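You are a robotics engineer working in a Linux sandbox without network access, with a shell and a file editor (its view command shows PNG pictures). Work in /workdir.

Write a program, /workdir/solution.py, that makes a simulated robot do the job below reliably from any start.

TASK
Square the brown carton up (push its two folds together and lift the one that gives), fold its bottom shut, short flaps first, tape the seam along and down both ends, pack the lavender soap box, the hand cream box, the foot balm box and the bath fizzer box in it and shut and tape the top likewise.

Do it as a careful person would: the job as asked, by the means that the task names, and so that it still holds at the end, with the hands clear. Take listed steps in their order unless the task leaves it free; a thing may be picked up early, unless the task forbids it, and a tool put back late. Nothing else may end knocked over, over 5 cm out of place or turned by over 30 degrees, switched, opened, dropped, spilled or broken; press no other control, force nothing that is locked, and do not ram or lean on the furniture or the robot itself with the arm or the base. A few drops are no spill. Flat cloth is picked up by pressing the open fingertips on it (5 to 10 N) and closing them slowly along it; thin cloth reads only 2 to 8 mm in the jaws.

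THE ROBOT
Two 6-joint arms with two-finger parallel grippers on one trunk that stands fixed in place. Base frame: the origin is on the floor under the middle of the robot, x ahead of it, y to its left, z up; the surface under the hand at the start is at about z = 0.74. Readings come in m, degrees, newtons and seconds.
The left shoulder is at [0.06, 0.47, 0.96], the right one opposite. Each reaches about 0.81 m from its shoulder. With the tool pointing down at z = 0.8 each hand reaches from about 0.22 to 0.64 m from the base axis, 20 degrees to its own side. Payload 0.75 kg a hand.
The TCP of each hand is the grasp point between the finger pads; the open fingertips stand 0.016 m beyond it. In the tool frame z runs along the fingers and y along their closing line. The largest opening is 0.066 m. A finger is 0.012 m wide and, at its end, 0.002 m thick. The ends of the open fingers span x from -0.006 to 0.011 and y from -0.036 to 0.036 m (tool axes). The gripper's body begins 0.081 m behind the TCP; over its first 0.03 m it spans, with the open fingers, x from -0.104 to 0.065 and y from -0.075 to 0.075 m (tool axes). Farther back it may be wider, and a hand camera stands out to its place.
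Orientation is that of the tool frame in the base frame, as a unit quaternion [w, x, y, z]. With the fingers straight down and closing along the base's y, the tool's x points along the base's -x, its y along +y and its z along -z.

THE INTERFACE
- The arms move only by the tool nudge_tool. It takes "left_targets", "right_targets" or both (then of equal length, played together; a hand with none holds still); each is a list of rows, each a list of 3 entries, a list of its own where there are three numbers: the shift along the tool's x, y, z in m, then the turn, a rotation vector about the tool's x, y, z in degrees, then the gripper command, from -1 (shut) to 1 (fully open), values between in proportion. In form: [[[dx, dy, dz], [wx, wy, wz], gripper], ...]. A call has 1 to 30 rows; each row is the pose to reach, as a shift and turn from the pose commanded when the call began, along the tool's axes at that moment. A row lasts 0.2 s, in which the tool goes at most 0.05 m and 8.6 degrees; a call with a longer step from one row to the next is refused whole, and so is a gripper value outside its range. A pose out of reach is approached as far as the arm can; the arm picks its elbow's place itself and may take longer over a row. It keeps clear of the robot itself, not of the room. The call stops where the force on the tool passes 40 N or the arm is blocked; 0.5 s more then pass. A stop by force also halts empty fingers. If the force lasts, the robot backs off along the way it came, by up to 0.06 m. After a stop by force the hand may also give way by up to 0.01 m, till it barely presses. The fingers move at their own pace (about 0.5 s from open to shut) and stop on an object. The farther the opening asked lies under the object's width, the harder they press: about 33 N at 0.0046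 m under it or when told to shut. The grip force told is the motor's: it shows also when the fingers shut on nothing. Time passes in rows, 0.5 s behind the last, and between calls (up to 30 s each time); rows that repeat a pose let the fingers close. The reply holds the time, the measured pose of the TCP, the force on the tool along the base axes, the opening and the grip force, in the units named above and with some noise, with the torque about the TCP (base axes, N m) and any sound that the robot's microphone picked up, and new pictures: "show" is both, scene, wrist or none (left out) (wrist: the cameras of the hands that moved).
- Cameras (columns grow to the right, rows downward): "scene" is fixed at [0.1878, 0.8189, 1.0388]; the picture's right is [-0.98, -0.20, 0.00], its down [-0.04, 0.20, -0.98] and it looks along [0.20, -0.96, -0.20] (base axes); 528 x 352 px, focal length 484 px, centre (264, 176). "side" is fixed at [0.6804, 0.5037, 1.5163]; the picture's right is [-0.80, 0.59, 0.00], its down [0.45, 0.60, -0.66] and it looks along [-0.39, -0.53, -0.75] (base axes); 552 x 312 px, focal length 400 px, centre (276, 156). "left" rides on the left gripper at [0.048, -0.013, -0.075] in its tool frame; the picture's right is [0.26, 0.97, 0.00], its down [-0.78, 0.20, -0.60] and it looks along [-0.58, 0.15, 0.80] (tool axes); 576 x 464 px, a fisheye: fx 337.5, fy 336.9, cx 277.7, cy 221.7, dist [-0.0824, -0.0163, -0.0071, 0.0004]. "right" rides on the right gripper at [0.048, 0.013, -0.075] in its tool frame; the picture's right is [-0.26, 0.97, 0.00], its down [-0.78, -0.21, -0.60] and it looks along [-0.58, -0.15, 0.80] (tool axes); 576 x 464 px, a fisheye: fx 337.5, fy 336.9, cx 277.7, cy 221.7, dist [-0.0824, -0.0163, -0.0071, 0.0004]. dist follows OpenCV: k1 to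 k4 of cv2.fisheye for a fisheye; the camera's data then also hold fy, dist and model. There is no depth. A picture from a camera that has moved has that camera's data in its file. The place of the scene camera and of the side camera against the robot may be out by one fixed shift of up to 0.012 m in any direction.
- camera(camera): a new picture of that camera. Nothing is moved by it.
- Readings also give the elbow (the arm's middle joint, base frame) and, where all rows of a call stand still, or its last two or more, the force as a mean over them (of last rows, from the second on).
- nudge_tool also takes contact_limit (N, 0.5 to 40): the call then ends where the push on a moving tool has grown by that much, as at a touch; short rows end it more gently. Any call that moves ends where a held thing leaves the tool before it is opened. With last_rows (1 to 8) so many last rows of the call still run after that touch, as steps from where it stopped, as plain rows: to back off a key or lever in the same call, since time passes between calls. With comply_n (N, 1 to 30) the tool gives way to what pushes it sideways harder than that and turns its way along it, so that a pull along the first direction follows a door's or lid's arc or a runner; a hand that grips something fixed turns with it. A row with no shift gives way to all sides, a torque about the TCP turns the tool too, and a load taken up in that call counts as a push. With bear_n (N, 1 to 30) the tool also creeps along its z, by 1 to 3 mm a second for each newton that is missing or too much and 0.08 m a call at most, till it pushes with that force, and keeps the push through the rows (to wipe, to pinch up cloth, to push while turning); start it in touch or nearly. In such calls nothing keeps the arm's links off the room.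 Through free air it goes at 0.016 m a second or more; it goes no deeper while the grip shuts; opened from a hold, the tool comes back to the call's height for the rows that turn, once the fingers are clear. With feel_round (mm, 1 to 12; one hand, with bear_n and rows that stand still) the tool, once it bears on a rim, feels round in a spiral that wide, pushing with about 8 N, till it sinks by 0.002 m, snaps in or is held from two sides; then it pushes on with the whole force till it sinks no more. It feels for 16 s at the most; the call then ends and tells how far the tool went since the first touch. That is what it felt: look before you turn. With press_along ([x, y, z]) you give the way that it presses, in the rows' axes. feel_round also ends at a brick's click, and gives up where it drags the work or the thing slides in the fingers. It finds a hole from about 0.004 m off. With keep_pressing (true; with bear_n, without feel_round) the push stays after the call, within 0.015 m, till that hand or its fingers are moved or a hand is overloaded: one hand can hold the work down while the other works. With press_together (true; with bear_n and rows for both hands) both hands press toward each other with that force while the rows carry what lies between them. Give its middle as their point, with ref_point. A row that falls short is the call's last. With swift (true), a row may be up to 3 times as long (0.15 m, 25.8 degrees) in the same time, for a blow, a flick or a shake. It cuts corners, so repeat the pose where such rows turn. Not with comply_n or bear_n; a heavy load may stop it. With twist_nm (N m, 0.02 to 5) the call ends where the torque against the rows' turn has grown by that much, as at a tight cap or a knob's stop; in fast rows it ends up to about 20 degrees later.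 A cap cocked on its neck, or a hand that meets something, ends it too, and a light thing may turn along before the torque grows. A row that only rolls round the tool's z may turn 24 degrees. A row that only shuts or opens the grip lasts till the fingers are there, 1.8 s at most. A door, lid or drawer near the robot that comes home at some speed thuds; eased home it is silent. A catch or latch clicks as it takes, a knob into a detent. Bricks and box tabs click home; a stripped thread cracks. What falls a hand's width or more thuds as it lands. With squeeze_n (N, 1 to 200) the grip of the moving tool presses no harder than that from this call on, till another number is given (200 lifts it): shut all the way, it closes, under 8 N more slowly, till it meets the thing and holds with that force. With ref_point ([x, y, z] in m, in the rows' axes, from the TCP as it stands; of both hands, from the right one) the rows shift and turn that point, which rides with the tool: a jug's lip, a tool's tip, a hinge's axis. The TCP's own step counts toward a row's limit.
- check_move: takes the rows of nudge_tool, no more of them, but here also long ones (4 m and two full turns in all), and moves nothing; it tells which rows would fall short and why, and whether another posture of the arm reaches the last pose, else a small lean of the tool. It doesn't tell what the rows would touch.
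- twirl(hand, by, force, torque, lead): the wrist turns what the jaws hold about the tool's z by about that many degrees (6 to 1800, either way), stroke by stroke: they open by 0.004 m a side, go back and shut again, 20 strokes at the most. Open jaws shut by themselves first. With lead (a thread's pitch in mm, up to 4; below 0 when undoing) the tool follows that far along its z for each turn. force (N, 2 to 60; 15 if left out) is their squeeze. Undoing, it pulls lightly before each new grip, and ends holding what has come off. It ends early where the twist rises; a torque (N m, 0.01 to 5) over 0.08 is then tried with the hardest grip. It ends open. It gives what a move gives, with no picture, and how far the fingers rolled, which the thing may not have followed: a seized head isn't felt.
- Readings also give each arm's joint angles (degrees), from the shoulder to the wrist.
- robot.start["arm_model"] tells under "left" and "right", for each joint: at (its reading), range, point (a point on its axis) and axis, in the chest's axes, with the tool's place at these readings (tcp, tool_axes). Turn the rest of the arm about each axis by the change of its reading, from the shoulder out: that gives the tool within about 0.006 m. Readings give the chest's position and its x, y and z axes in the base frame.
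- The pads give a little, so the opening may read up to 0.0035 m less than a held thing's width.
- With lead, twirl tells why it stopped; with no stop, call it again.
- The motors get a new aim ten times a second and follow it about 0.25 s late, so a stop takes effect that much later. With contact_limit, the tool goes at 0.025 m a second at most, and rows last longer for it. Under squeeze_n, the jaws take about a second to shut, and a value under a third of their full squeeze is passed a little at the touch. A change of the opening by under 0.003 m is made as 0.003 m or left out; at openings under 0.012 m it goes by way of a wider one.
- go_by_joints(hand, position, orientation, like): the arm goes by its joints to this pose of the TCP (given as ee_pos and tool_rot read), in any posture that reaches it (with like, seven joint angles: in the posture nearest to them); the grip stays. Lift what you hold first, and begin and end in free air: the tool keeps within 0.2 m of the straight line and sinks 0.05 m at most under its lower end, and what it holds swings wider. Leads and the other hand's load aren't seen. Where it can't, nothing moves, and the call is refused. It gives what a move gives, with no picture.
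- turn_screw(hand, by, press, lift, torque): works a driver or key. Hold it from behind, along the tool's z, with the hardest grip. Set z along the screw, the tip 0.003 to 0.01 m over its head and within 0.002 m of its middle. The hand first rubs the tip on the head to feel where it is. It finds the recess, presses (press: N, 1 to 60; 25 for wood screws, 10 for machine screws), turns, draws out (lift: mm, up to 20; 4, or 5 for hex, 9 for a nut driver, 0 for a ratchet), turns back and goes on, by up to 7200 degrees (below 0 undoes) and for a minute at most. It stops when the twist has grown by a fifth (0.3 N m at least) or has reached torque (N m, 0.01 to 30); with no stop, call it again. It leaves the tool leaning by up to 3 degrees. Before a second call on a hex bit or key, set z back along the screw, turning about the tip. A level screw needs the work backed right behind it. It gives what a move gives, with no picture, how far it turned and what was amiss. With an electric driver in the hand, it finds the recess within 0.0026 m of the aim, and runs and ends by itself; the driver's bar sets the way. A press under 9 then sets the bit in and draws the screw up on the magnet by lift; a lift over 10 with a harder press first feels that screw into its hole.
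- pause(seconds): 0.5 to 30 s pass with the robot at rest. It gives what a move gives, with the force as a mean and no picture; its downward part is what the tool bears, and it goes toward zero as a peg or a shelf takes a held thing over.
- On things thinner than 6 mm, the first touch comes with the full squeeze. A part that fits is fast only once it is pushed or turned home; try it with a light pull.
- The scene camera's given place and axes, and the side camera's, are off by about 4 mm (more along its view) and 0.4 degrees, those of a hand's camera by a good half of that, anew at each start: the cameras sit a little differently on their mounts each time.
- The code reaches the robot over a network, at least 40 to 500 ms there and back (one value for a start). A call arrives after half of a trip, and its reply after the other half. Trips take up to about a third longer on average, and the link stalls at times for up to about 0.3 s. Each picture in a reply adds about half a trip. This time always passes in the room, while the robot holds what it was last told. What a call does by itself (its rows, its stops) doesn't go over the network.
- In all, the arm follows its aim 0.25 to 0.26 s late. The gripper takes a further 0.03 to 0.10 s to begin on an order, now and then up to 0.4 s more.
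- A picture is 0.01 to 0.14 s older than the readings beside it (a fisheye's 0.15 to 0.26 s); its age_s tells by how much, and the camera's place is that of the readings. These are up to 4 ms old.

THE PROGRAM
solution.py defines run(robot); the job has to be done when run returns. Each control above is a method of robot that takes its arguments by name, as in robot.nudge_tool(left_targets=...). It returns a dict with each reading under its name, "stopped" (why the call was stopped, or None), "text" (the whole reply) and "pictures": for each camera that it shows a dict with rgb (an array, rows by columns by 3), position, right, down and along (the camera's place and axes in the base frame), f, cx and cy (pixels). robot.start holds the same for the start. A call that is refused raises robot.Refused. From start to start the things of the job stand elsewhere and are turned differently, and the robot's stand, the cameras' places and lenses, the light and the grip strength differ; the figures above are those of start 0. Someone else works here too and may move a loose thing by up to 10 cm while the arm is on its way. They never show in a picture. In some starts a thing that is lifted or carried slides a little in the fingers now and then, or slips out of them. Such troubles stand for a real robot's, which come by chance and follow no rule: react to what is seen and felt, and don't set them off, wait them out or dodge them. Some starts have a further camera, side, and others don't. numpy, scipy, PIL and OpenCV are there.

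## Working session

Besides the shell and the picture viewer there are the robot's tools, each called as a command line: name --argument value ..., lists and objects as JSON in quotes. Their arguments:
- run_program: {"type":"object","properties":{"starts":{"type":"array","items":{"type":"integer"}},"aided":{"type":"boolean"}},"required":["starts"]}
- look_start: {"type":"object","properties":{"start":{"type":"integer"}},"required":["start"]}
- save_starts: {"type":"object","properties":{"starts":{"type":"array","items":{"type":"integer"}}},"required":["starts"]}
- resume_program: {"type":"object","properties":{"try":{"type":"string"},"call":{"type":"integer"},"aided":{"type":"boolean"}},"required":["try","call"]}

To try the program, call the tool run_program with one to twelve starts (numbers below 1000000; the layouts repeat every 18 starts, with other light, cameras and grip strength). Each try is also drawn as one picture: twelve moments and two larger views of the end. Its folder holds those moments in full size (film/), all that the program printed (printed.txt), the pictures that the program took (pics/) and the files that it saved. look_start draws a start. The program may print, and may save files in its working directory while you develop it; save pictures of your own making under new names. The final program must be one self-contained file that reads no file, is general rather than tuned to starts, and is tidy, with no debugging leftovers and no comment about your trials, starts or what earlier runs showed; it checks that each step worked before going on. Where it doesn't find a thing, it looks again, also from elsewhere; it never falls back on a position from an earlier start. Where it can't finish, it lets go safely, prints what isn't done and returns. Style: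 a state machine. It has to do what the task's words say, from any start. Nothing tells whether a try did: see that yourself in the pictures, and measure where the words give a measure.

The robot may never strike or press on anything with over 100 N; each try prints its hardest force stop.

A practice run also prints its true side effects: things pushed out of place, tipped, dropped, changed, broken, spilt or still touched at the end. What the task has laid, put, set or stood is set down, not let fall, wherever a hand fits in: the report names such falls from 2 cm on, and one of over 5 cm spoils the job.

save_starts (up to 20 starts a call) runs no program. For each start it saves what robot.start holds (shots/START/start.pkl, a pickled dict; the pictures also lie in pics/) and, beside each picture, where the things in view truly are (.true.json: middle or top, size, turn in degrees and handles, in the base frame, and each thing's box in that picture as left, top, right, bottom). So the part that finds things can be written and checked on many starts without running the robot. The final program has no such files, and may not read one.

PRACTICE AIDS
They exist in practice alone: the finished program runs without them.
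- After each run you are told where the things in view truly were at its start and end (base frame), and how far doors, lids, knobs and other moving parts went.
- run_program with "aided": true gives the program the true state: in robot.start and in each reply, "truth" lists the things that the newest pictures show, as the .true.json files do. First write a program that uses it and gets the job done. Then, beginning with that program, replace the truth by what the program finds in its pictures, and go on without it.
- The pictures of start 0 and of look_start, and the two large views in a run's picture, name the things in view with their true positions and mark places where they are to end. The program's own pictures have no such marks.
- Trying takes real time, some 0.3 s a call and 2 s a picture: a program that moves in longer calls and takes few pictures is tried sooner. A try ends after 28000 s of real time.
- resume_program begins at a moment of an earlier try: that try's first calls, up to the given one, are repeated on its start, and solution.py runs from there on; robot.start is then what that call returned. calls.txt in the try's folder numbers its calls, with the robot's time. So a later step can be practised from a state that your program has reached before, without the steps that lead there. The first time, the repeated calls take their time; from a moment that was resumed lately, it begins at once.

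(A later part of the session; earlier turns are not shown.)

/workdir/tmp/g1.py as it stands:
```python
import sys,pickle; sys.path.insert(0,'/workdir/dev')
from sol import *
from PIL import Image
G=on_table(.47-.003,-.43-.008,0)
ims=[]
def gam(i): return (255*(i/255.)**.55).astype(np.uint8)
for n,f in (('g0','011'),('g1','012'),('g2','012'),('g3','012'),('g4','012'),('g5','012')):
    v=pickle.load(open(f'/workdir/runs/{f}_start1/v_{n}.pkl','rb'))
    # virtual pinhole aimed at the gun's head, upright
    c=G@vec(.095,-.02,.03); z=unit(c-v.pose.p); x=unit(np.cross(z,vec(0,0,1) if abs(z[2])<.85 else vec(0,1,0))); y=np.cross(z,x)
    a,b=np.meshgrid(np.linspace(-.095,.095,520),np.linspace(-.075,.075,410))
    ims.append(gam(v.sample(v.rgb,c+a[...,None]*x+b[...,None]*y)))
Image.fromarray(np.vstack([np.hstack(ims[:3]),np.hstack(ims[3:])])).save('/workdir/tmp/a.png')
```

```bash
cd /workdir && cat src/65_gun.py
```

```text
# ------------------------------------------------------------ the tape gun
# Its frame lies on the table under its middle, x from the handle to the roller. It is taken by the handle from above;
# when lifted it swivels in the fingers till the handle's end meets the hand. Upright, its weight twists it a little.

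ROLLER, ROLLER_RADIUS = vec(0.1415, -0.0505, 0.029), 0.012
GUN_WEIGHT, GUN_MIDDLE, GUN_HANDLE, HANDLE_WIDTH = 4.5, vec(0.02, 0, 0.029), vec(-0.05, -0.018, 0.029), 0.022
GUN_PARTS = [((-0.154, -0.03, 0.01), (-0.03, -0.007, 0.048)), ((-0.02, -0.047, 0), (0.09, 0.063, 0.058)),
             ((0.09, -0.063, 0), (0.154, -0.025, 0.058))]
END_WALL, SEAM = BODY[0] + ROLLER_RADIUS, BOARD + ROLLER_RADIUS
ALL_AXES, ALONG_TOP, ALONG_WALL = vec(1, 1, 1), vec(1, 1, 0), vec(0, 1, 1)


def gun_grasp(height):
    """The tool's pose in the gun's frame, with the fingertips so high over the table."""
    return placed(FINGERTIP, aim(0), (-0.058, -0.018, height))


def gun_hold(height):
    """The tool's pose in the frame of the gun once that has swivelled."""
    pivot = vec(0.003, 0, 0.008)
    return gun_grasp(height) @ Pose(pivot, rot_y(-32 - 600 * height)) @ Pose(-pivot)


def drum(x, y, radius, low, high):
    return np.array([(x + radius * c, y + radius * s, z) for c, s in map(cos_sin, range(0, 360, 15)) for z in (low, high)])


GUN_GRASP, GUN_HOLD = gun_grasp(0.007), gun_hold(0.005)
GUN_LOAD = GUN_HOLD.inv() @ np.vstack([block_points(*part, 0.03) for part in GUN_PARTS])
GUN_SHAPE = [np.array([(x, -0.018 + sy * y, 0.0295 + sz * z) for x in (-0.1535, -0.033)
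                       for y, z in ((0.011, 0.0125), (0.007, 0.0165)) for sy in (-1, 1) for sz in (-1, 1)]),
             drum(0.035, 0.008, 0.054, 0.005, 0.055), drum(0.14, -0.052, ROLLER_RADIUS, 0.005, 0.053)]


def fit_gun(views, guess):
    """The gun's place on the table near a guess, and the share of its outline that fits."""
    x, share, count = fit_outline(views, is_not_mat, lambda x: [moved(guess, *x) @ part for part in GUN_SHAPE], vec(0.02, 0.02, 8))
    return moved(guess, *x), share * (count > 50)


def spot_gun(view):
    """The gun's place, found by its red handle, and the share of its outline that fits."""
    grid, handle = plan_grid(on_table(0.42, -0.52, 0), 0.32, 0.004, 0.035), GUN_SHAPE[0].mean(0) * (1, 1, 0)
    place = match_plan(view.sample(view.evidence(is_red), grid), grid, [GUN_SHAPE[0] - handle], range(0, 180, 4))[0]
    return max((fit_gun([view], place @ Pose(R=rot_z(turn)) @ Pose(-handle)) for turn in (0, 180)), key=lambda fit: fit[1])


def measure_hold(view, tool):
    """How the gun sits in the hand, from the rim of its roll, which shows between the fingers; None if it does not."""
    tape = view.evidence(is_tape)
    band = np.array([[(-0.015, y, 0.055 + z) for y in np.linspace(-0.029, -0.017, 9)] for z in np.linspace(-0.002, 0.002, 8)])

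    def contrast(hold):
        values = view.sample(tape, tool @ hold.inv() @ band)
        return values[:4].mean() - values[4:].mean()

    hold = max(map(gun_hold, np.arange(-0.005, 0.016, 0.0004)), key=contrast)
    return hold if contrast(hold) > 0.5 else None


def gun_hand(rim, x, z, lean, hold=GUN_HOLD):
    """The tool pose that sets the roller at x, z in the rim's frame, the gun leaning forward by so much.

    Leaning, it is set a little askew, so that pushing on it does not swivel it back in the fingers."""
    upright, part = np.array([[1.0, 0, 0], [0, 0, 1], [0, -1, 0]]), max(cos_sin(lean)[1], 0)
    return rim @ placed(ROLLER, upright @ rot_z(90 + lean) @ rot_y(2.7 * part), (x, -0.01 * part, z)) @ hold


class Stroke:
    """Leads the gun's roller along the seam through stations (x, z, lean, push along x, push along z)."""

    def __init__(self, rig, rim, hold, station):
        self.rig, self.arm, self.rim, self.hold = rig, rig.right, rim, hold
        self.roller, self.middle = hold.inv() @ ROLLER, hold.inv() @ GUN_MIDDLE
        self.station, self.extra = np.array(station, float), np.zeros(3)
        self.q = self.arm.solve(gun_hand(rim, *station[:3]), self.arm.q)
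        self.width, self.bare, rig.heard = self.arm.width, [], ""

    def posture(self, station):
        """Joint angles that put the roller in place and, near a straight wrist, give up a little of the gun's bearing."""
        wanted, last = gun_hand(self.rim, *station[:3], self.hold), self.q

        def misfit(q):
            tool = self.arm.place(q)
            return np.r_[(tool @ self.roller - wanted @ self.roller) / 0.0003, to_rotvec(wanted.R.T @ tool.R) / 3,
                         (q - last) / vec(30, 30, 30, 2.5, 30, 30)]

        self.q = least_squares(misfit, last).x
        push = self.rim.R @ (vec(station[3], 0, station[4]) + self.extra)
        return self.q + self.arm.give(self.q, vec(0, 0, GUN_WEIGHT), self.middle) + self.arm.give(self.q, push, self.roller)

    def run(self, *stations, speed=0.025):
        track = []
        for station in map(np.array, stations):
            step = np.abs(station - self.station)
            count = int(np.ceil(max(np.hypot(*step[:2]) / speed / ROW_TIME, step[2] / 12 / ROW_TIME, step[3:].max() / 2, 1)))
            track += [self.posture(self.station + (station - self.station) * (i + 1) / count) for i in range(count)]
            self.station = station.astype(float)
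        stopped = self.rig.play({"right": [(q, SHUT) for q in track + track[-1:]]})
        expect(not stopped, f"the tape gun was stopped: {stopped}")
        expect(self.arm.has_grip(), "the tape gun has slipped out of the fingers")

    def error(self):
        """From where the roller is to where it should be, in the rim's frame."""
        return self.rim.R.T @ (gun_hand(self.rim, *self.station[:3], self.hold) @ self.roller - self.arm.pose @ self.roller)

    def twist(self):
        """How far the handle forces the jaws apart, which it does from about 2 N across the gun."""
        return self.arm.width - self.width

    def trail(self):
        """With the gun upright in free air: how far the roller trails by the twist that has stayed."""
        return np.interp(self.twist(), (0.0001, 0.0003, 0.001), (0, 0.012, 0.018))

    def droop(self):
        """With the gun leaning forward: how far the twist takes the roller up or down."""
        return np.interp(self.twist(), (0, 0.0002, 0.002), (0, 0.007, 0.033)) * cos_sin(self.station[2])[1]

    def correct(self, free, within=0.004):
        """Push against whatever holds the roller off its station along the free axes."""
        self.extra *= free
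        for _ in range(4):
            error = self.error() * free
            if np.abs(error).max() < within:
                return
            stiffness = self.rim.R.T @ self.arm.stiffness(self.roller) @ self.rim.R
            self.extra = np.clip(self.extra + 0.7 * (stiffness @ error) * free, -10, 10)
            self.run(self.station)

    def roll(self, *xs):
        """Along the top, bearing on it at the height where it is felt to be."""
        for x in xs:
            self.run((x, np.clip(self.station[1] - self.error()[2], SEAM - 0.008, SEAM + 0.003), -3, 1, -8))
            expect(self.twist() < 0.0015, "the roller has caught on something")
            self.correct(ALONG_TOP)

    def feel_top(self):
        """Set the roller down lightly, and from now on take heights from where it comes to rest."""
        x, _, lean = self.station[:3]
        self.run((x, SEAM, lean, 0, -5), speed=0.018)
        self.rim = self.rim.shifted(0, 0, np.clip(self.droop() - self.error()[2], -0.012, 0.012))

    def listen(self, part, rips):
        """Tape that is being laid rips off the roll. Note a part of the way on which it didn't, or on which it snapped."""
        if self.rig.heard.count("rip") < rips or "snap" in self.rig.heard:
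            self.bare.append(part)
        self.rig.heard = ""

    def leave(self):
        """Take the roller off the wall that it is on, and up."""
        x, z, lean = self.station[:3]
        x = np.copysign(0.13, x) if z < 0 else x
        self.extra[:] = 0
        self.run((x, z + 0.006, lean, 0, 0))
        self.run((x, 0.04, max(lean, 40) if x > 0.1 else lean, 0, 0), speed=0.06)


def taping_plan(rim):
    """The stroke in two runs, since the wrist passes through straight as the gun leans forward."""
    upright = ((-0.15, -0.03, 8), (-0.085, -0.05, 5), (-0.09, SEAM, -3), (0, SEAM, -3), (0.09, SEAM, -3))
    leaning = ((0.123, -0.005, 73), (0.105, -0.025, 73), (0.106, -0.055, 63))
    return [("right", np.vstack([hand_points(HANDLE_WIDTH), GUN_LOAD]), [gun_hand(rim, *station) for station in run])
            for run in (upright, leaning)]
```

```bash
cd /workdir && grep -n "def " src/80_job.py && sed -n '/def fetch_gun/,/def turn_over/p' src/80_job.py
```

```text
15:    def __init__(self, robot):
21:    def step(self, state):
32:    def done(self, part):
35:    def survey(self):
47:    def calibrate(self):
54:    def take_stock(self):
63:    def packing_place(self):
68:    def picking_ease(self, boxes, rim):
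76:    def clear_tray(self):
78:        def room(tray):
96:    def squaring_ease(self, flat):
104:    def align_flat(self):
124:    def sight_flat(self):
132:    def open_flat(self):
151:    def straighten(self):
178:    def stand_up(self):
190:    def closing_ease(self, carton):
199:    def fold_short_flaps(self):
219:    def fold_long_flaps(self):
237:    def fetch_gun(self):
260:    def retake_gun(self):
265:    def tape(self):
296:    def tape_end(self):
317:    def return_gun(self):
325:    def end_stroke(self):
330:    def turn_over(self):
351:    def packing_ease(self, carton):
358:    def spread_flaps(self):
373:    def pick_box(self):
402:    def set_box(self):
422:    def clear_carton(self):
427:        def room(rim):
440:    def return_tray(self):
450:    def finish(self):
458:    def empty_hand(self, hand):
477:    def draw_back(self):
495:    def look_again(self):
518:    def give_up(self):
527:def run(robot):
    def fetch_gun(self):
        """Take the tape gun by its handle."""
        self.find_carton()
        for _ in range(3):
            grasp = self.gun @ GUN_GRASP
            self.go("right", [grasp.shifted(0, 0, 0.09), grasp], OPEN)
            place, share = fit_gun([self.look("right")], self.gun)
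            if share > 0.4 and place.gap(self.gun)[0] < 0.015:
                break
            self.find_gun([])
        else:
            raise Trouble("the tape gun does not lie where it was seen")
        self.gun, grasp = place, place @ GUN_GRASP
        self.move(right=[grasp.shifted(0, 0, 0.05), grasp.shifted(0, 0, 0.01)], speed=0.06, opening=0.046)
        self.settle("right")
        self.move(right=grasp, speed=0.025, hold=1)
        self.settle("right", within=0.003)
        self.grip("right", SHUT, 6)
        expect(abs(self.right.width - HANDLE_WIDTH) < 0.005, "the fingers are not on the gun's handle")
        self.right.holds, self.right.load, self.right.source = "tape gun", GUN_LOAD, self.gun_home @ GUN_GRASP
        self.move(right=grasp.shifted(0, 0, 0.15), speed=0.05, hold=2)
        return "tape" if self.right.has_grip() and measure_hold(self.look("right"), self.right.pose) else "retake_gun"

    def retake_gun(self):
        """The gun has slipped in the fingers or out of them: take it afresh."""
        self.empty_hand("right")
        return "fetch_gun"

    def tape(self):
        """Lead the gun up the far wall and along the seam."""
        rim = self.carton.rim
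        self.move(self.left.source, speed=0.05)
        self.go("right", taping_plan(rim)[0][2])
        hold = measure_hold(self.look("right"), self.right.pose)
        if not hold:
            return "retake_gun"
        stroke = self.stroke = Stroke(self, rim, hold, (-0.15, -0.03, 8, 0, 0))
        stroke.run((-0.128, -0.05, 8, 0, 0))
        stroke.correct(ALL_AXES)
        for x, lean in np.linspace((-0.106, 8), (-0.07, 3), 7):
            ripped = "rip" in self.heard
            stroke.run((x, -0.05, lean, 5, 0), speed=0.018)
            if ripped or stroke.twist() > 0.0035:
                break
        stroke.correct(ALONG_WALL)
        stroke.run((x, -0.012, lean + 4, 5, 0), speed=0.018)
        stroke.correct(ALONG_WALL, 0.003)
        stroke.run((x, 0.004, lean + 4, 5, 0), (-0.096, 0.02, 3, 3, 0), (-0.094, 0.028, -3, 0, 0), speed=0.018)
        stroke.listen("the far end", 2)
        stroke.correct(ALL_AXES, 0.003)
        x = -0.087 + stroke.trail()
        stroke.run((x - 0.006, 0.028, -3, 0, 0), (x, SEAM, -3, 2, -6), speed=0.018)
        stroke.roll(x + 0.018, -0.04, -0.012)
        self.rise("left", height=0.075)
        self.move([hold_down(rim, 0.06), hold_down(rim, 0, 3), hold_down(rim, 0, 16)], speed=0.06, hold=1)
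        stroke.roll(0.03, 0.07, 0.096)
        stroke.listen("the seam", 5)
        return "tape_end"

    def tape_end(self):
        """Lead the gun down the near wall and tip it back, which cuts the tape."""
        stroke = self.stroke
        stroke.run((0.1, stroke.station[1], -3, 1, -7), (0.096, 0.022, 30, 0, 0), (0.09, 0.028, 73, 0, 0))
        stroke.correct(ALL_AXES)
        stroke.feel_top()
        stroke.run((0.106, SEAM, 73, 0, -4), (0.118, SEAM - 0.004, 73, 0, -3), (0.121, -0.009, 73, 0, 0), speed=0.018)
        stroke.correct(ALL_AXES)
        stroke.listen("the near edge", 0)
        descent = ((0.115, -0.012, 73), (0.108, -0.022, 73), (0.105, -0.034, 72), (0.106, -0.046, 68))
        for x, z, lean in descent + tuple((0.106, -0.058, lean) for lean in (63, 54, 45, 35, 25)):
            stroke.run((x, min(z + stroke.droop(), stroke.station[1] + 0.01 * (lean < 60)), lean, -5, 0), speed=0.015)
            if "snap" in self.heard:
                break
            stroke.correct(ALONG_WALL, 0.006)
        self.heard = self.heard.replace("snap", "") if z < -0.03 else self.heard
        stroke.listen("the near end", 1)
        expect(not stroke.bare, "there is no tape on " + " and ".join(stroke.bare))
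        self.done(BOTTOM if self.carton.depth == ON_FLAPS else TOP)
        return "return_gun"

    def return_gun(self):
        """Put the tape gun away and let go of the carton."""
        self.end_stroke()
        self.empty_hand("right")
        self.rise("left")
        self.left.holds = None
        return "turn_over" if self.carton.depth == ON_FLAPS else "clear_carton"

    def end_stroke(self):
        stroke, self.stroke = self.stroke, None
        if stroke:
            stroke.leave()

    def turn_over(self):
```

```bash
cd /workdir && cat tmp/tp.sh; cat dev/g1.py; cat dev/cfg.py; ls runs | tail -15; ls runs/083_start13 | head -40
```

```text
#!/bin/bash
# tp.sh run start n : the n-th tape stroke's log
awk -v N=$3 '/^>> tape$/{c++; on=(c==N)} /^>> (return gun|draw back)/{on=0} on' /workdir/runs/$1_start$2/log.txt | grep -v "^SNAP\|cpu\|box#\|est centre\|^>>\| t=" | sed 's/  */ /g; s/\. / /g; s/\.\]/]/g; s/\[ /[/g; s/ \]/]/g' | awk '/heard:/{sub(/.*heard: /,""); h=h" "$0; next} {print $0 (h?" <"h">":""); h=""}' | cut -c1-${W:-150}
"""run the real states with logging; settings in dev/cfg.py"""
from lab import *
import cfg, traceback
J=None
def wrap_method(cls,name,after):
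    f=getattr(cls,name)
    def g(*a,**k):
        r=f(*a,**k); after(r,*a,**k); return r
    setattr(cls,name,g)
def draw(view,parts,name):
    im=np.ascontiguousarray(view.rgb).copy()
    for p in outline(view,parts)[1]: cv2.circle(im,(int(p[0]),int(p[1])),1,(255,0,0),-1)
    Image.fromarray(im).save(name)
def fitted(r,c,views,*a,**k):
    n=J.robot.n
    log('   fit#%d'%n,r[0].rim.p,'yaw %.1f skew %.1f'%(r[0].rim.yaw,r[0].skew),np.round(r[0].angles),'share %.2f n %d'%r[1:],'moved',np.round(1e3*(r[0].rim.p-c.rim.p)[:2]))
    if not os.path.exists('fit_%03d.pkl'%n): pickle.dump((c,views,J.robot.truth),open('fit_%03d.pkl'%n,'wb'))
    for v in views: draw(v,r[0].parts(),'f_%03d_%s.png'%(n,v.hand))
def packed(job):
    t=job.robot.truth; U=cfg.true_rim(job)
    for n in BOXES:
        if n not in job.boxes and n in t: log('   ',n,'in carton',np.round(1e3*(U.inv()@np.array(t[n]['centre'])-(0,0,FLOOR))),'yaw %.0f'%wrap(t[n]['yaw']-U.yaw),'tilt',t[n].get('tilt'))
def things(job,tag):
    tap=job.robot; cams=[c for c in ('side','scene') if c in CAMS]
    pic(job,'scene',tag); t=tap.truth; fr=tap.fresh
    if job.carton is None and job.flat is not None:
        F=true_flat(job); log('   flat true',F.p,'%.1f'%F.yaw,'est-true',np.round((job.flat.p-F.p)*1e3),'%.1f'%(job.flat.yaw-F.yaw))
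    elif job.carton is not None:
        try: truth_box(job,off=(0,0,0),cams=cams)
        except Exception as e: log('   no truth box',e)
        c=job.carton; log('   est centre',c.rim@vec(0,0,-.0505),'yaw %.1f skew %.1f'%(c.rim.yaw,c.skew),np.round(c.angles))
    if tag=='set_box' and not job.boxes: packed(job)
    if tag in ('take_stock','clear_tray','return_tray','spread_flaps','look_again'):
        g=t['grey gift tray']; log('   tray true',g['centre'],g['yaw'],'est-true',np.round((job.tray.p-g['centre'])*1e3))
        for n,p in job.boxes.items(): log('   ',n,t[n]['centre'],t[n]['yaw'],np.round((p.p-t[n]['centre'])[:2]*1e3),'%.0f'%(wrap(4*(p.yaw-t[n]['yaw']))/4))
def run(robot):
    global J,CAMS
    J,label=begin(robot); J.robot.verbose=cfg.VERBOSE
    CAMS=getattr(J,'cams',None) or list(robot.start['pictures']); J.cams=CAMS
    wrap_method(Carton,'search',fitted)
    def init(s,*a):
        Exception.__init__(s,*a); log('   TROUBLE',*a,[f.name for f in traceback.extract_stack() if 'sol.py' in f.filename][-5:]); st(J)
    Trouble.__init__=init
    if hasattr(cfg,'hook'): cfg.hook(J,globals())
    state=getattr(cfg,'FROM',None) or label or 'survey'; first=True
    try:
        while state and (first or state not in cfg.UNTIL):
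            if not first: snap(J,state)
            first=False; t0=time.process_time(); was=state
            state=J.step(state); log('   cpu %.1f'%(time.process_time()-t0))
            if was not in ('survey','fetch_gun','tape','pick_box') or state=='draw_back':
                try: things(J,was)
                except Exception as e: log('   things failed',repr(e))
        if state: snap(J,state)
    except Exception: log(traceback.format_exc())
from lab import *
VERBOSE=True
UNTIL=[]
EACH='run'
def true_rim(J):
    t=J.robot.truth; W=[np.array(t['brown carton'+w]['centre']) for w in ('',' back wall',' left wall',' right wall')]
    yaw=bearing(W[3]-W[2]); yaw+=180*(abs(wrap(yaw-J.carton.rim.yaw))>90)
    return Pose(np.mean(W,0)+(0,0,.0505),rot_z(yaw))
def gun_truth(J):
    t=J.robot.truth.get('tape gun')
    if 'tape gun' not in J.robot.fresh: return ''
    g=J.right.pose@(J.stroke.hold if getattr(J,"stroke",None) else GUN_HOLD).inv(); d=unit(np.array(t['centre'])-t['handles'][0]); m=g.R@unit(vec(.093,.018,0))
    w=np.cross(m,d); R=Rotation.from_rotvec(w).as_matrix()@g.R; U=true_rim(J)
    roller=U.inv()@(t['centre']+R@(ROLLER-(0,0,.029)))
    return 'TRUE %s rot %s th %.1f'%(np.round(1e3*roller),np.round(np.degrees(g.R.T@w)[1:],1),-np.degrees(np.arcsin((U.R.T@d)[1])))
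def tape_pics(J):
    U=J.carton.rim
    for k,(hand,pts) in enumerate((('right',block_points((-.105,-.03,-.05),(-.06,.03,0))),('right',block_points((.06,-.03,-.05),(.105,.03,0))))):
        arm=J.arms[hand]; J.grip(hand,OPEN,2); P=viewing_postures(J.space(hand),U@pts,(.16,.3),150,.9)
        sg=-1 if k==0 else 1
        q=max(P,key=lambda q:sg*unit(U.inv()@(arm.place(q)@arm.lens.mount.p)-(sg*.1,0,0))[0]); J.travel(hand,q); v=J.look(hand)
        grid=np.stack(np.meshgrid(np.arange(-.08,.08,.0005),np.arange(-.07,.21,.0005)),-1); y,s=grid[...,0],grid[...,1]
        G=np.stack([sg*np.where(s<0,.1035,.1035-s),y,np.where(s<0,s+.0035,.0035)],-1)
        im=v.sample(v.rgb,U@G).transpose(1,0,2).copy(); im[:8,::20]=(0,0,255); im[:16,140]=(255,0,0)
        Image.fromarray(np.clip(255*(im/255.)**.75,0,255).astype(np.uint8)).save('t_%03d_%s.png'%(J.robot.n,'far' if k==0 else 'near'))
def hook(J,G):
    def after(r,t,*a,**k):
        pic(J,'scene')
        log('#%d'%J.robot.n,np.round(t.station*(1e3,1e3,1,1,1)).astype(int),'err',np.round(1e3*t.error()).astype(int),'w %.1f'%(1e3*t.arm.width),'G%.0f'%t.arm.reply['right_gripper_force'],'F',np.round(t.rim.R.T@t.arm.force).astype(int),gun_truth(J))
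    G['wrap_method'](Stroke,EACH,after)
    G['wrap_method'](Job,'return_gun',lambda *a:(J.park('left'),tape_pics(J)))
080_start11
081_start11
082_start3
083_start12
083_start13
083_start14
083_start15
083_start16
083_start17
083_start18
083_start22
083_start23
083_start24
083_start25
083_start27
calls.txt
f_163_left.png
f_163_right.png
f_186_left.png
f_186_right.png
f_206_left.png
f_206_right.png
f_212_left.png
f_212_right.png
f_218_left.png
f_218_right.png
f_236_left.png
f_236_right.png
f_262_left.png
f_262_right.png
f_275_left.png
f_275_right.png
f_294_right.png
f_421_left.png
f_421_right.png
f_431_left.png
f_431_right.png
f_449_right.png
f_573_left.png
f_573_right.png
f_583_left.png
f_583_right.png
f_601_right.png
f_726_left.png
f_726_right.png
f_736_left.png
f_736_right.png
f_755_right.png
film
film.png
fit_163.pkl
fit_186.pkl
fit_206.pkl
fit_212.pkl
fit_218.pkl
```

```bash
cd /workdir && for a in "13 1" "16 1" "17 1"; do echo "== $a"; bash tmp/tp.sh 083 $a; done
```

```text
== 13 1
#313 [-128 -50 8 0 0] err [0 1 -1] w 21.6 G33 F [-8 -5 -3] TRUE [-128 -7 -54] rot [0.5 0.1] th 1.0
#315 [-106 -50 8 5 0] err [4 2 -1] w 22.0 G34 F [-13 -4 -2] TRUE [-114 -8 -56] rot [0.7 1.2] th 1.5
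#317 [-100 -50 7 5 0] err [6 2 -1] w 22.0 G32 F [-12 -5 -4] TRUE [-116 -8 -56] rot [1 2.9] th 1.7
#319 [-94 -50 6 5 0] err [7 0 -1] w 22.3 G33 F [-10 -4 -5] TRUE [-116 -5 -57] rot [0.6 4.5] th 1.3
#321 [-88 -50 6 5 0] err [9 -1 -1] w 22.7 G33 F [-12 -6 -6] TRUE [-115 -5 -56] rot [0.6 5] th 1.3
#323 [-82 -50 5 5 0] err [10 -1 -1] w 23.0 G33 F [-14 -5 -4] TRUE [-115 -5 -57] rot [0.8 6.5] th 1.4
#325 [-76 -50 4 5 0] err [14 -2 -2] w 23.4 G33 F [-13 -6 -5] TRUE [-115 -5 -57] rot [1 7] th 1.5
#327 [-70 -50 3 5 0] err [18 -3 -3] w 23.4 G34 F [-13 -4 -5] TRUE [-115 -5 -56] rot [0.9 7.4] th 1.5
#329 [-70 -12 7 5 0] err [14 -4 1] w 23.8 G33 F [-10 -3 -7] TRUE [-116 -6 -20] rot [0.8 8.2] th 2.6 < rip>
#331 [-70 -12 7 5 0] err [10 0 -1] w 23.8 G33 F [-6 0 -7] TRUE [-116 -8 -17] rot [0 9.1] th 2.2 < rip>
#333 [-94 28 -3 0 0] err [-3 6 -4] w 21.6 G33 F [8 6 -8] TRUE [-88 -6 25] rot [-1.7 -0.8] th -1.4 < rip>
#335 [-94 28 -3 0 0] err [-1 4 -2] w 21.6 G34 F [7 5 -8] TRUE [-91 -2 22] rot [-1.8 -0.6] th -2.0
#337 [-94 28 -3 0 0] err [0 3 -2] w 21.6 G33 F [0 1 -3] TRUE [-92 -1 22] rot [-1.8 -0.6] th -2.0
#339 [-87 16 -3 2 -6] err [-8 2 -7] w 21.6 G33 F [-7 -4 7] TRUE [-76 -2 15] rot [-1.5 -1] th -1.7 < rip>
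#341 [-69 18 -3 1 -8] err [-3 -1 -4] w 21.6 G33 F [-7 -4 10] TRUE [-63 3 15] rot [-2.1 -0.8] th -2.3 < rip>
#343 [-40 18 -3 1 -8] err [-3 0 -4] w 21.6 G34 F [-6 -4 8] TRUE [-34 2 15] rot [-2.2 -1] th -2.3 < rip>
#345 [-12 18 -3 1 -8] err [-1 0 -4] w 21.6 G33 F [-5 -3 7] TRUE [-7 1 14] rot [-1.6 -1.1] th -1.6 < rip>
#349 [30 18 -3 1 -8] err [-1 0 -4] w 21.6 G33 F [-6 -4 7] TRUE [33 7 14] rot [-1.9 -0.9] th -1.6 < rip>
#351 [70 18 -3 1 -8] err [-1 0 -4] w 21.6 G33 F [-5 -3 7] TRUE [75 7 14] rot [-1.5 -0.9] th -1.0 < rip, rip>
#353 [96 18 -3 1 -8] err [-13 -3 4] w 21.6 G33 F [0 -2 -1] TRUE [112 11 7] rot [-1.9 -0.9] th -2.5 < rip>
#355 [96 18 -3 1 -8] err [-11 0 2] w 21.6 G33 F [2 1 -5] TRUE [110 7 8] rot [-1.7 -1.1] th -1.9
#357 [96 18 -3 1 -8] err [-5 3 -2] w 21.6 G33 F [4 1 -2] TRUE [105 6 13] rot [-2 -1.2] th -1.7
#359 [96 18 -3 1 -8] err [-2 3 -3] w 22.0 G33 F [1 -2 1] TRUE [104 6 14] rot [-2.2 -1.8] th -1.9
#363 [90 28 73 0 0] err [6 1 -5] w 22.0 G33 F [-2 0 -1] TRUE [75 -4 19] rot [-1.4 -2.5] th 22.9 < snap>
#365 [90 28 73 0 0] err [3 -2 0] w 22.0 G33 F [-1 3 -3] TRUE [79 -2 15] rot [-1 -2.3] th 20.6
#367 [90 16 73 0 -5] err [6 -4 -4] w 21.6 G33 F [-2 2 3] TRUE [73 -2 13] rot [0 -0.2] th 9.7 < rip>
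#369 [121 -9 73 0 0] err [9 1 -22] w 21.6 G33 F [-3 4 2] TRUE [100 -3 13] rot [-0.4 0.4] th 2.1 < rip>
#371 [121 -9 73 0 0] err [-7 1 11] w 22.0 G32 F [-1 1 -2] TRUE [117 0 -25] rot [-1.5 -0.9] th 0.7
#373 [121 -9 73 0 0] err [-4 1 9] w 21.6 G33 F [3 -1 -5] TRUE [118 -2 -26] rot [-0.7 -1.8] th 1.3
#375 [121 -9 73 0 0] err [-4 1 5] w 21.6 G33 F [4 -4 -7] TRUE [117 -1 -20] rot [-0.8 -1.3] th 1.3
#377 [121 -9 73 0 0] err [-3 1 3] w 21.6 G33 F [4 -3 -8] TRUE [117 -1 -20] rot [-0.7 -2] th 1.3
#379 [115 -12 73 -5 0] err [-1 -1 -2] w 22.7 G33 F [8 -4 -6] TRUE [116 10 -29] rot [-3.5 -5] th -1.9 < rip>
#381 [108 -12 73 -5 0] err [-3 0 -1] w 23.0 G32 F [9 -4 -7] TRUE [116 8 -37] rot [-3.2 -7.4] th -1.4
#383 [105 -12 72 -5 0] err [-4 0 1] w 23.4 G33 F [10 -4 -7] TRUE [117 8 -42] rot [-3.5 -8.6] th -1.6 < rip>
#385 [106 -17 68 -5 0] err [-1 0 0] w 23.4 G33 F [9 -4 -7] TRUE [116 8 -45] rot [-3.5 -8.3] th -1.1
#387 [106 -30 63 -5 0] err [1 -3 0] w 23.4 G33 F [7 -4 -5] TRUE [118 12 -57] rot [-3.5 -8.6] th -1.7
#389 [106 -31 54 -5 0] err [7 -2 -2] w 23.8 G33 F [7 -5 -6] TRUE [118 13 -55] rot [-4.4 -8.9] th -1.4
#391 [106 -31 45 -5 0] err [7 -2 -2] w 23.8 G33 F [6 -5 -6] TRUE [120 12 -53] rot [-4.2 -9.2] th -0.0 < snap>
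 TROUBLE there is no tape on the near edge ['step', 'tape_end', 'expect']
== 16 1
#277 [-128 -50 8 0 0] err [1 3 -2] w 21.7 G25 F [-9 -7 -4] TRUE [-124 -4 -50] rot [0.1 -0.9] th 0.6
#279 [-106 -50 8 5 0] err [-1 4 -2] w 22.5 G25 F [-12 -5 -4] TRUE [-114 -5 -51] rot [-0.1 3.3] th 0.8
#281 [-100 -50 7 5 0] err [-2 5 -2] w 22.9 G26 F [-8 -3 -6] TRUE [-115 -6 -52] rot [-0 5.3] th 1.0
#283 [-94 -50 6 5 0] err [-1 4 -2] w 23.4 G24 F [-10 -4 -6] TRUE [-116 -3 -51] rot [-0.5 7.2] th 0.5
#285 [-88 -50 6 5 0] err [4 3 -3] w 23.6 G25 F [-15 -7 -4] TRUE [-115 -4 -51] rot [0.1 7.2] th 1.1
#287 [-82 -50 5 5 0] err [7 3 -3] w 24.0 G25 F [-12 -6 -5] TRUE [-116 -4 -51] rot [-0.6 8.2] th 0.7
#289 [-76 -50 4 5 0] err [11 1 -4] w 24.1 G25 F [-14 -7 -5] TRUE [-118 -5 -50] rot [-0.5 8.9] th 1.1
#291 [-70 -50 3 5 0] err [14 2 -5] w 24.4 G24 F [-14 -7 -4] TRUE [-117 -6 -50] rot [-0.5 9.2] th 1.2
#293 [-70 -50 3 5 0] err [12 2 -5] w 24.6 G26 F [-10 -2 -3] TRUE [-119 -8 -49] rot [-0.5 10.4] th 1.4
#295 [-70 -50 3 5 0] err [11 2 -5] w 24.8 G25 F [-8 -1 -2] TRUE [-118 -7 -50] rot [-0.5 10.1] th 1.4
#297 [-70 -50 3 5 0] err [9 0 -1] w 25.0 G25 F [-9 -2 1] TRUE [-121 -6 -53] rot [-0.6 11.3] th 1.1
#299 [-70 -12 7 5 0] err [0 -2 12] w 25.5 G25 F [-9 -3 -7] TRUE [-117 -6 -24] rot [-0.4 12.8] th 1.7
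#301 [-70 -12 7 5 0] err [-2 -1 3] w 25.5 G25 F [-8 -3 -5] TRUE [-116 -4 -16] rot [-0.7 12.9] th 1.1
#303 [-70 -12 7 5 0] err [-2 0 1] w 25.5 G25 F [-4 -1 -8] TRUE [-113 -6 -14] rot [-0.4 12.4] th 1.6
#305 [-94 28 -3 0 0] err [1 -4 -5] w 21.7 G25 F [8 7 -7] TRUE [-92 8 27] rot [-2.2 -0.5] th -2.1 < rip>
#307 [-94 28 -3 0 0] err [2 -2 -1] w 21.7 G25 F [9 6 -9] TRUE [-91 8 24] rot [-2.7 -0.9] th -2.8
#309 [-87 16 -3 2 -6] err [-5 3 -4] w 21.7 G25 F [-10 -5 8] TRUE [-79 3 14] rot [-2.4 -0.7] th -2.3 < rip>
#311 [-69 18 -3 1 -8] err [1 -2 -2] w 21.7 G25 F [-8 -5 7] TRUE [-66 9 14] rot [-2.6 -0.8] th -2.9
#313 [-40 18 -3 1 -8] err [1 -1 -2] w 21.7 G25 F [-8 -5 6] TRUE [-36 9 14] rot [-2.7 -1.1] th -2.9 < rip>
#315 [-12 18 -3 1 -8] err [2 -1 -1] w 21.7 G25 F [-5 -4 5] TRUE [-11 8 14] rot [-2.3 -0.6] th -2.2 < rip>
#319 [30 18 -3 1 -8] err [1 0 -2] w 21.7 G25 F [-6 -4 6] TRUE [34 12 14] rot [-2 -1.2] th -1.8
#321 [70 18 -3 1 -8] err [2 -1 -2] w 21.7 G25 F [-5 -4 6] TRUE [74 16 14] rot [-2.1 -1.3] th -1.8
#323 [96 18 -3 1 -8] err [4 -1 -2] w 21.7 G25 F [-5 -4 5] TRUE [98 16 14] rot [-2.1 -1.4] th -1.8 < snap>
#327 [90 28 73 0 0] err [0 3 -2] w 21.7 G25 F [-3 3 -3] TRUE [84 1 21] rot [-1.6 -1.6] th 16.4
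#329 [90 16 73 0 -5] err [2 0 -1] w 21.7 G25 F [-2 3 1] TRUE [80 5 14] rot [-1.4 0.3] th 8.0 < rip>
#331 [121 -9 73 0 0] err [-1 5 -4] w 21.7 G25 F [-1 5 -3] TRUE [117 -0 -11] rot [-0.7 -1.3] th 3.7
#333 [121 -9 73 0 0] err [-1 1 0] w 21.7 G26 F [-1 1 -2] TRUE [117 3 -15] rot [-0.5 -1.3] th 3.1
#335 [115 -12 73 -5 0] err [11 -6 -1] w 23.8 G25 F [3 -1 -1] TRUE [118 19 -49] rot [-3.4 -11.1] th -1.7
#337 [108 -12 73 -5 0] err [5 -2 0] w 23.8 G26 F [6 -4 -6] TRUE [119 19 -51] rot [-4.3 -11.3] th -1.7
#339 [105 -12 72 -5 0] err [4 -2 -1] w 24.1 G25 F [7 -4 -6] TRUE [117 18 -49] rot [-4.2 -11.3] th -1.3
#341 [106 -15 68 -5 0] err [7 -2 -2] w 24.1 G25 F [6 -4 -7] TRUE [118 19 -51] rot [-4.1 -11.7] th -0.8
#343 [106 -27 63 -5 0] err [10 -5 -1] w 24.1 G25 F [4 -4 -7] TRUE [118 21 -62] rot [-4 -11.3] th -1.3
#345 [106 -29 54 -5 0] err [14 -3 -3] w 24.1 G25 F [3 -6 -6] TRUE [118 19 -59] rot [-3.8 -11.4] th 0.3
#347 [106 -31 45 -5 0] err [15 -3 -3] w 24.1 G25 F [2 -5 -6] TRUE [120 18 -57] rot [-3.4 -11.4] th 1.6 < snap>
 TROUBLE there is no tape on the far end and the seam and the near end ['step', 'tape_end', 'expect']
== 17 1
#331 [-128 -50 8 0 0] err [0 3 -3] w 21.8 G21 F [-8 -6 -3] TRUE [-126 -11 -44] rot [-0 -0.3] th -0.2
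#333 [-106 -50 8 5 0] err [-7 6 -1] w 22.1 G21 F [-10 -5 -3] TRUE [-116 -15 -48] rot [0.1 5.5] th 0.8 < rip>
#335 [-100 -50 7 5 0] err [-3 6 -1] w 22.4 G21 F [-10 -6 -4] TRUE [-116 -16 -47] rot [0.6 6] th 1.4
#337 [-100 -50 7 5 0] err [-5 -1 -1] w 22.4 G21 F [-8 -4 -4] TRUE [-117 -14 -49] rot [2 6.8] th 2.1
#339 [-100 -12 11 5 0] err [-4 -3 3] w 22.4 G21 F [-7 -3 -6] TRUE [-117 -13 -13] rot [2.2 6.7] th 3.4
#341 [-100 -12 11 5 0] err [-4 -1 1] w 22.4 G21 F [-7 -2 -6] TRUE [-116 -15 -11] rot [2.1 6.6] th 3.4
#343 [-94 28 -3 0 0] err [6 -5 -7] w 21.8 G21 F [8 5 -8] TRUE [-105 -10 33] rot [2.7 2.1] th 2.7
#345 [-94 28 -3 0 0] err [4 -3 -3] w 21.8 G21 F [6 4 -5] TRUE [-104 -13 28] rot [2.9 2.4] th 2.7
#347 [-94 28 -3 0 0] err [-1 0 1] w 21.8 G21 F [4 3 -6] TRUE [-98 -17 25] rot [2.7 2.3] th 2.5
#349 [-87 16 -3 2 -6] err [-3 1 -1] w 21.8 G21 F [-6 -3 3] TRUE [-90 -14 15] rot [1.9 2.3] th 1.4 < rip>
#351 [-69 16 -3 1 -8] err [-1 -2 0] w 21.8 G21 F [-7 -5 7] TRUE [-74 -10 14] rot [1.6 2.4] th 0.8 < rip>
#353 [-40 16 -3 1 -8] err [-1 0 1] w 21.8 G21 F [-7 -5 5] TRUE [-43 -9 14] rot [0.9 2.1] th 0.7 < rip>
#355 [-12 15 -3 1 -8] err [0 0 0] w 21.8 G21 F [-6 -4 5] TRUE [-16 -9 14] rot [0.7 1.9] th 0.7 < rip>
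#359 [30 16 -3 1 -8] err [0 -1 0] w 21.8 G21 F [-5 -4 5] TRUE [26 -0 14] rot [0.2 1.8] th 0.1 < rip rip>
#361 [70 16 -3 1 -8] err [1 -2 0] w 21.8 G21 F [-5 -4 4] TRUE [68 1 15] rot [0 1.1] th -0.0 < rip>
#363 [96 16 -3 1 -8] err [1 -1 0] w 21.8 G20 F [-3 -3 5] TRUE [93 2 14] rot [-0.4 1.4] th -0.0 < rip>
#367 [90 28 73 0 0] err [0 3 -3] w 21.8 G21 F [-2 3 -3] TRUE [94 -6 22] rot [-1.3 -1.4] th 7.4
#369 [90 16 73 0 -5] err [0 -1 1] w 21.8 G21 F [-1 3 0] TRUE [92 -3 13] rot [-0.9 0.7] th 3.8
#371 [121 -9 73 0 0] err [1 3 -4] w 21.8 G21 F [-3 4 -2] TRUE [124 -7 -14] rot [-0.8 -1.1] th 2.0
#373 [121 -9 73 0 0] err [0 2 -3] w 21.8 G21 F [-2 2 -2] TRUE [126 -6 -17] rot [-0.7 -1.5] th 1.9
#375 [115 -12 73 -5 0] err [13 -6 -1] w 22.4 G21 F [1 1 -2] TRUE [117 7 -40] rot [-2.2 -7.3] th -2.0 < rip>
#377 [115 -12 73 -5 0] err [11 0 -2] w 22.4 G21 F [0 0 -2] TRUE [119 -1 -39] rot [-1.5 -7.1] th -0.2
#379 [108 -12 73 -5 0] err [6 2 3] w 22.4 G21 F [4 -4 -7] TRUE [117 -2 -43] rot [-2 -7.3] th -0.3
#381 [105 -22 72 -5 0] err [4 3 0] w 22.4 G21 F [3 -1 -3] TRUE [116 0 -50] rot [-2.9 -7.2] th -0.9
#383 [106 -34 68 -5 0] err [7 2 -3] w 22.4 G21 F [3 -5 -7] TRUE [116 2 -59] rot [-3 -7.2] th -1.0
#385 [106 -46 63 -5 0] err [8 1 -2] w 22.4 G21 F [1 -4 -9] TRUE [118 5 -71] rot [-3.5 -7.7] th -1.4
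#387 [106 -47 54 -5 0] err [12 1 -4] w 22.4 G21 F [2 -6 -7] TRUE [117 5 -67] rot [-3.1 -7.3] th -0.2
#389 [106 -48 45 -5 0] err [12 0 -4] w 22.4 G21 F [2 -4 -6] TRUE [118 8 -64] rot [-3.6 -7] th 0.0
#391 [106 -49 35 -5 0] err [5 3 -5] w 22.4 G21 F [4 -1 -3] TRUE [130 13 -61] rot [-5.5 -7.7] th -0.3
#393 [106 -51 25 -5 0] err [-4 8 -10] w 22.4 G21 F [7 -1 -1] TRUE [142 14 -55] rot [-6.5 -8.3] th 1.2
#395 [106 -51 25 -5 0] err [-2 7 -11] w 22.8 G21 F [6 -5 2] TRUE [142 13 -54] rot [-6 -8.7] th 1.7
#397 [106 -51 25 -5 0] err [-3 4 -8] w 23.1 G21 F [6 -1 7] TRUE [146 16 -57] rot [-5.9 -9.6] th 1.5
#399 [106 -51 25 -5 0] err [-11 4 -2] w 23.1 G21 F [7 0 6] TRUE [155 17 -63] rot [-5.8 -10.2] th 1.3
 TROUBLE there is no tape on the far end ['step', 'tape_end', 'expect']
```

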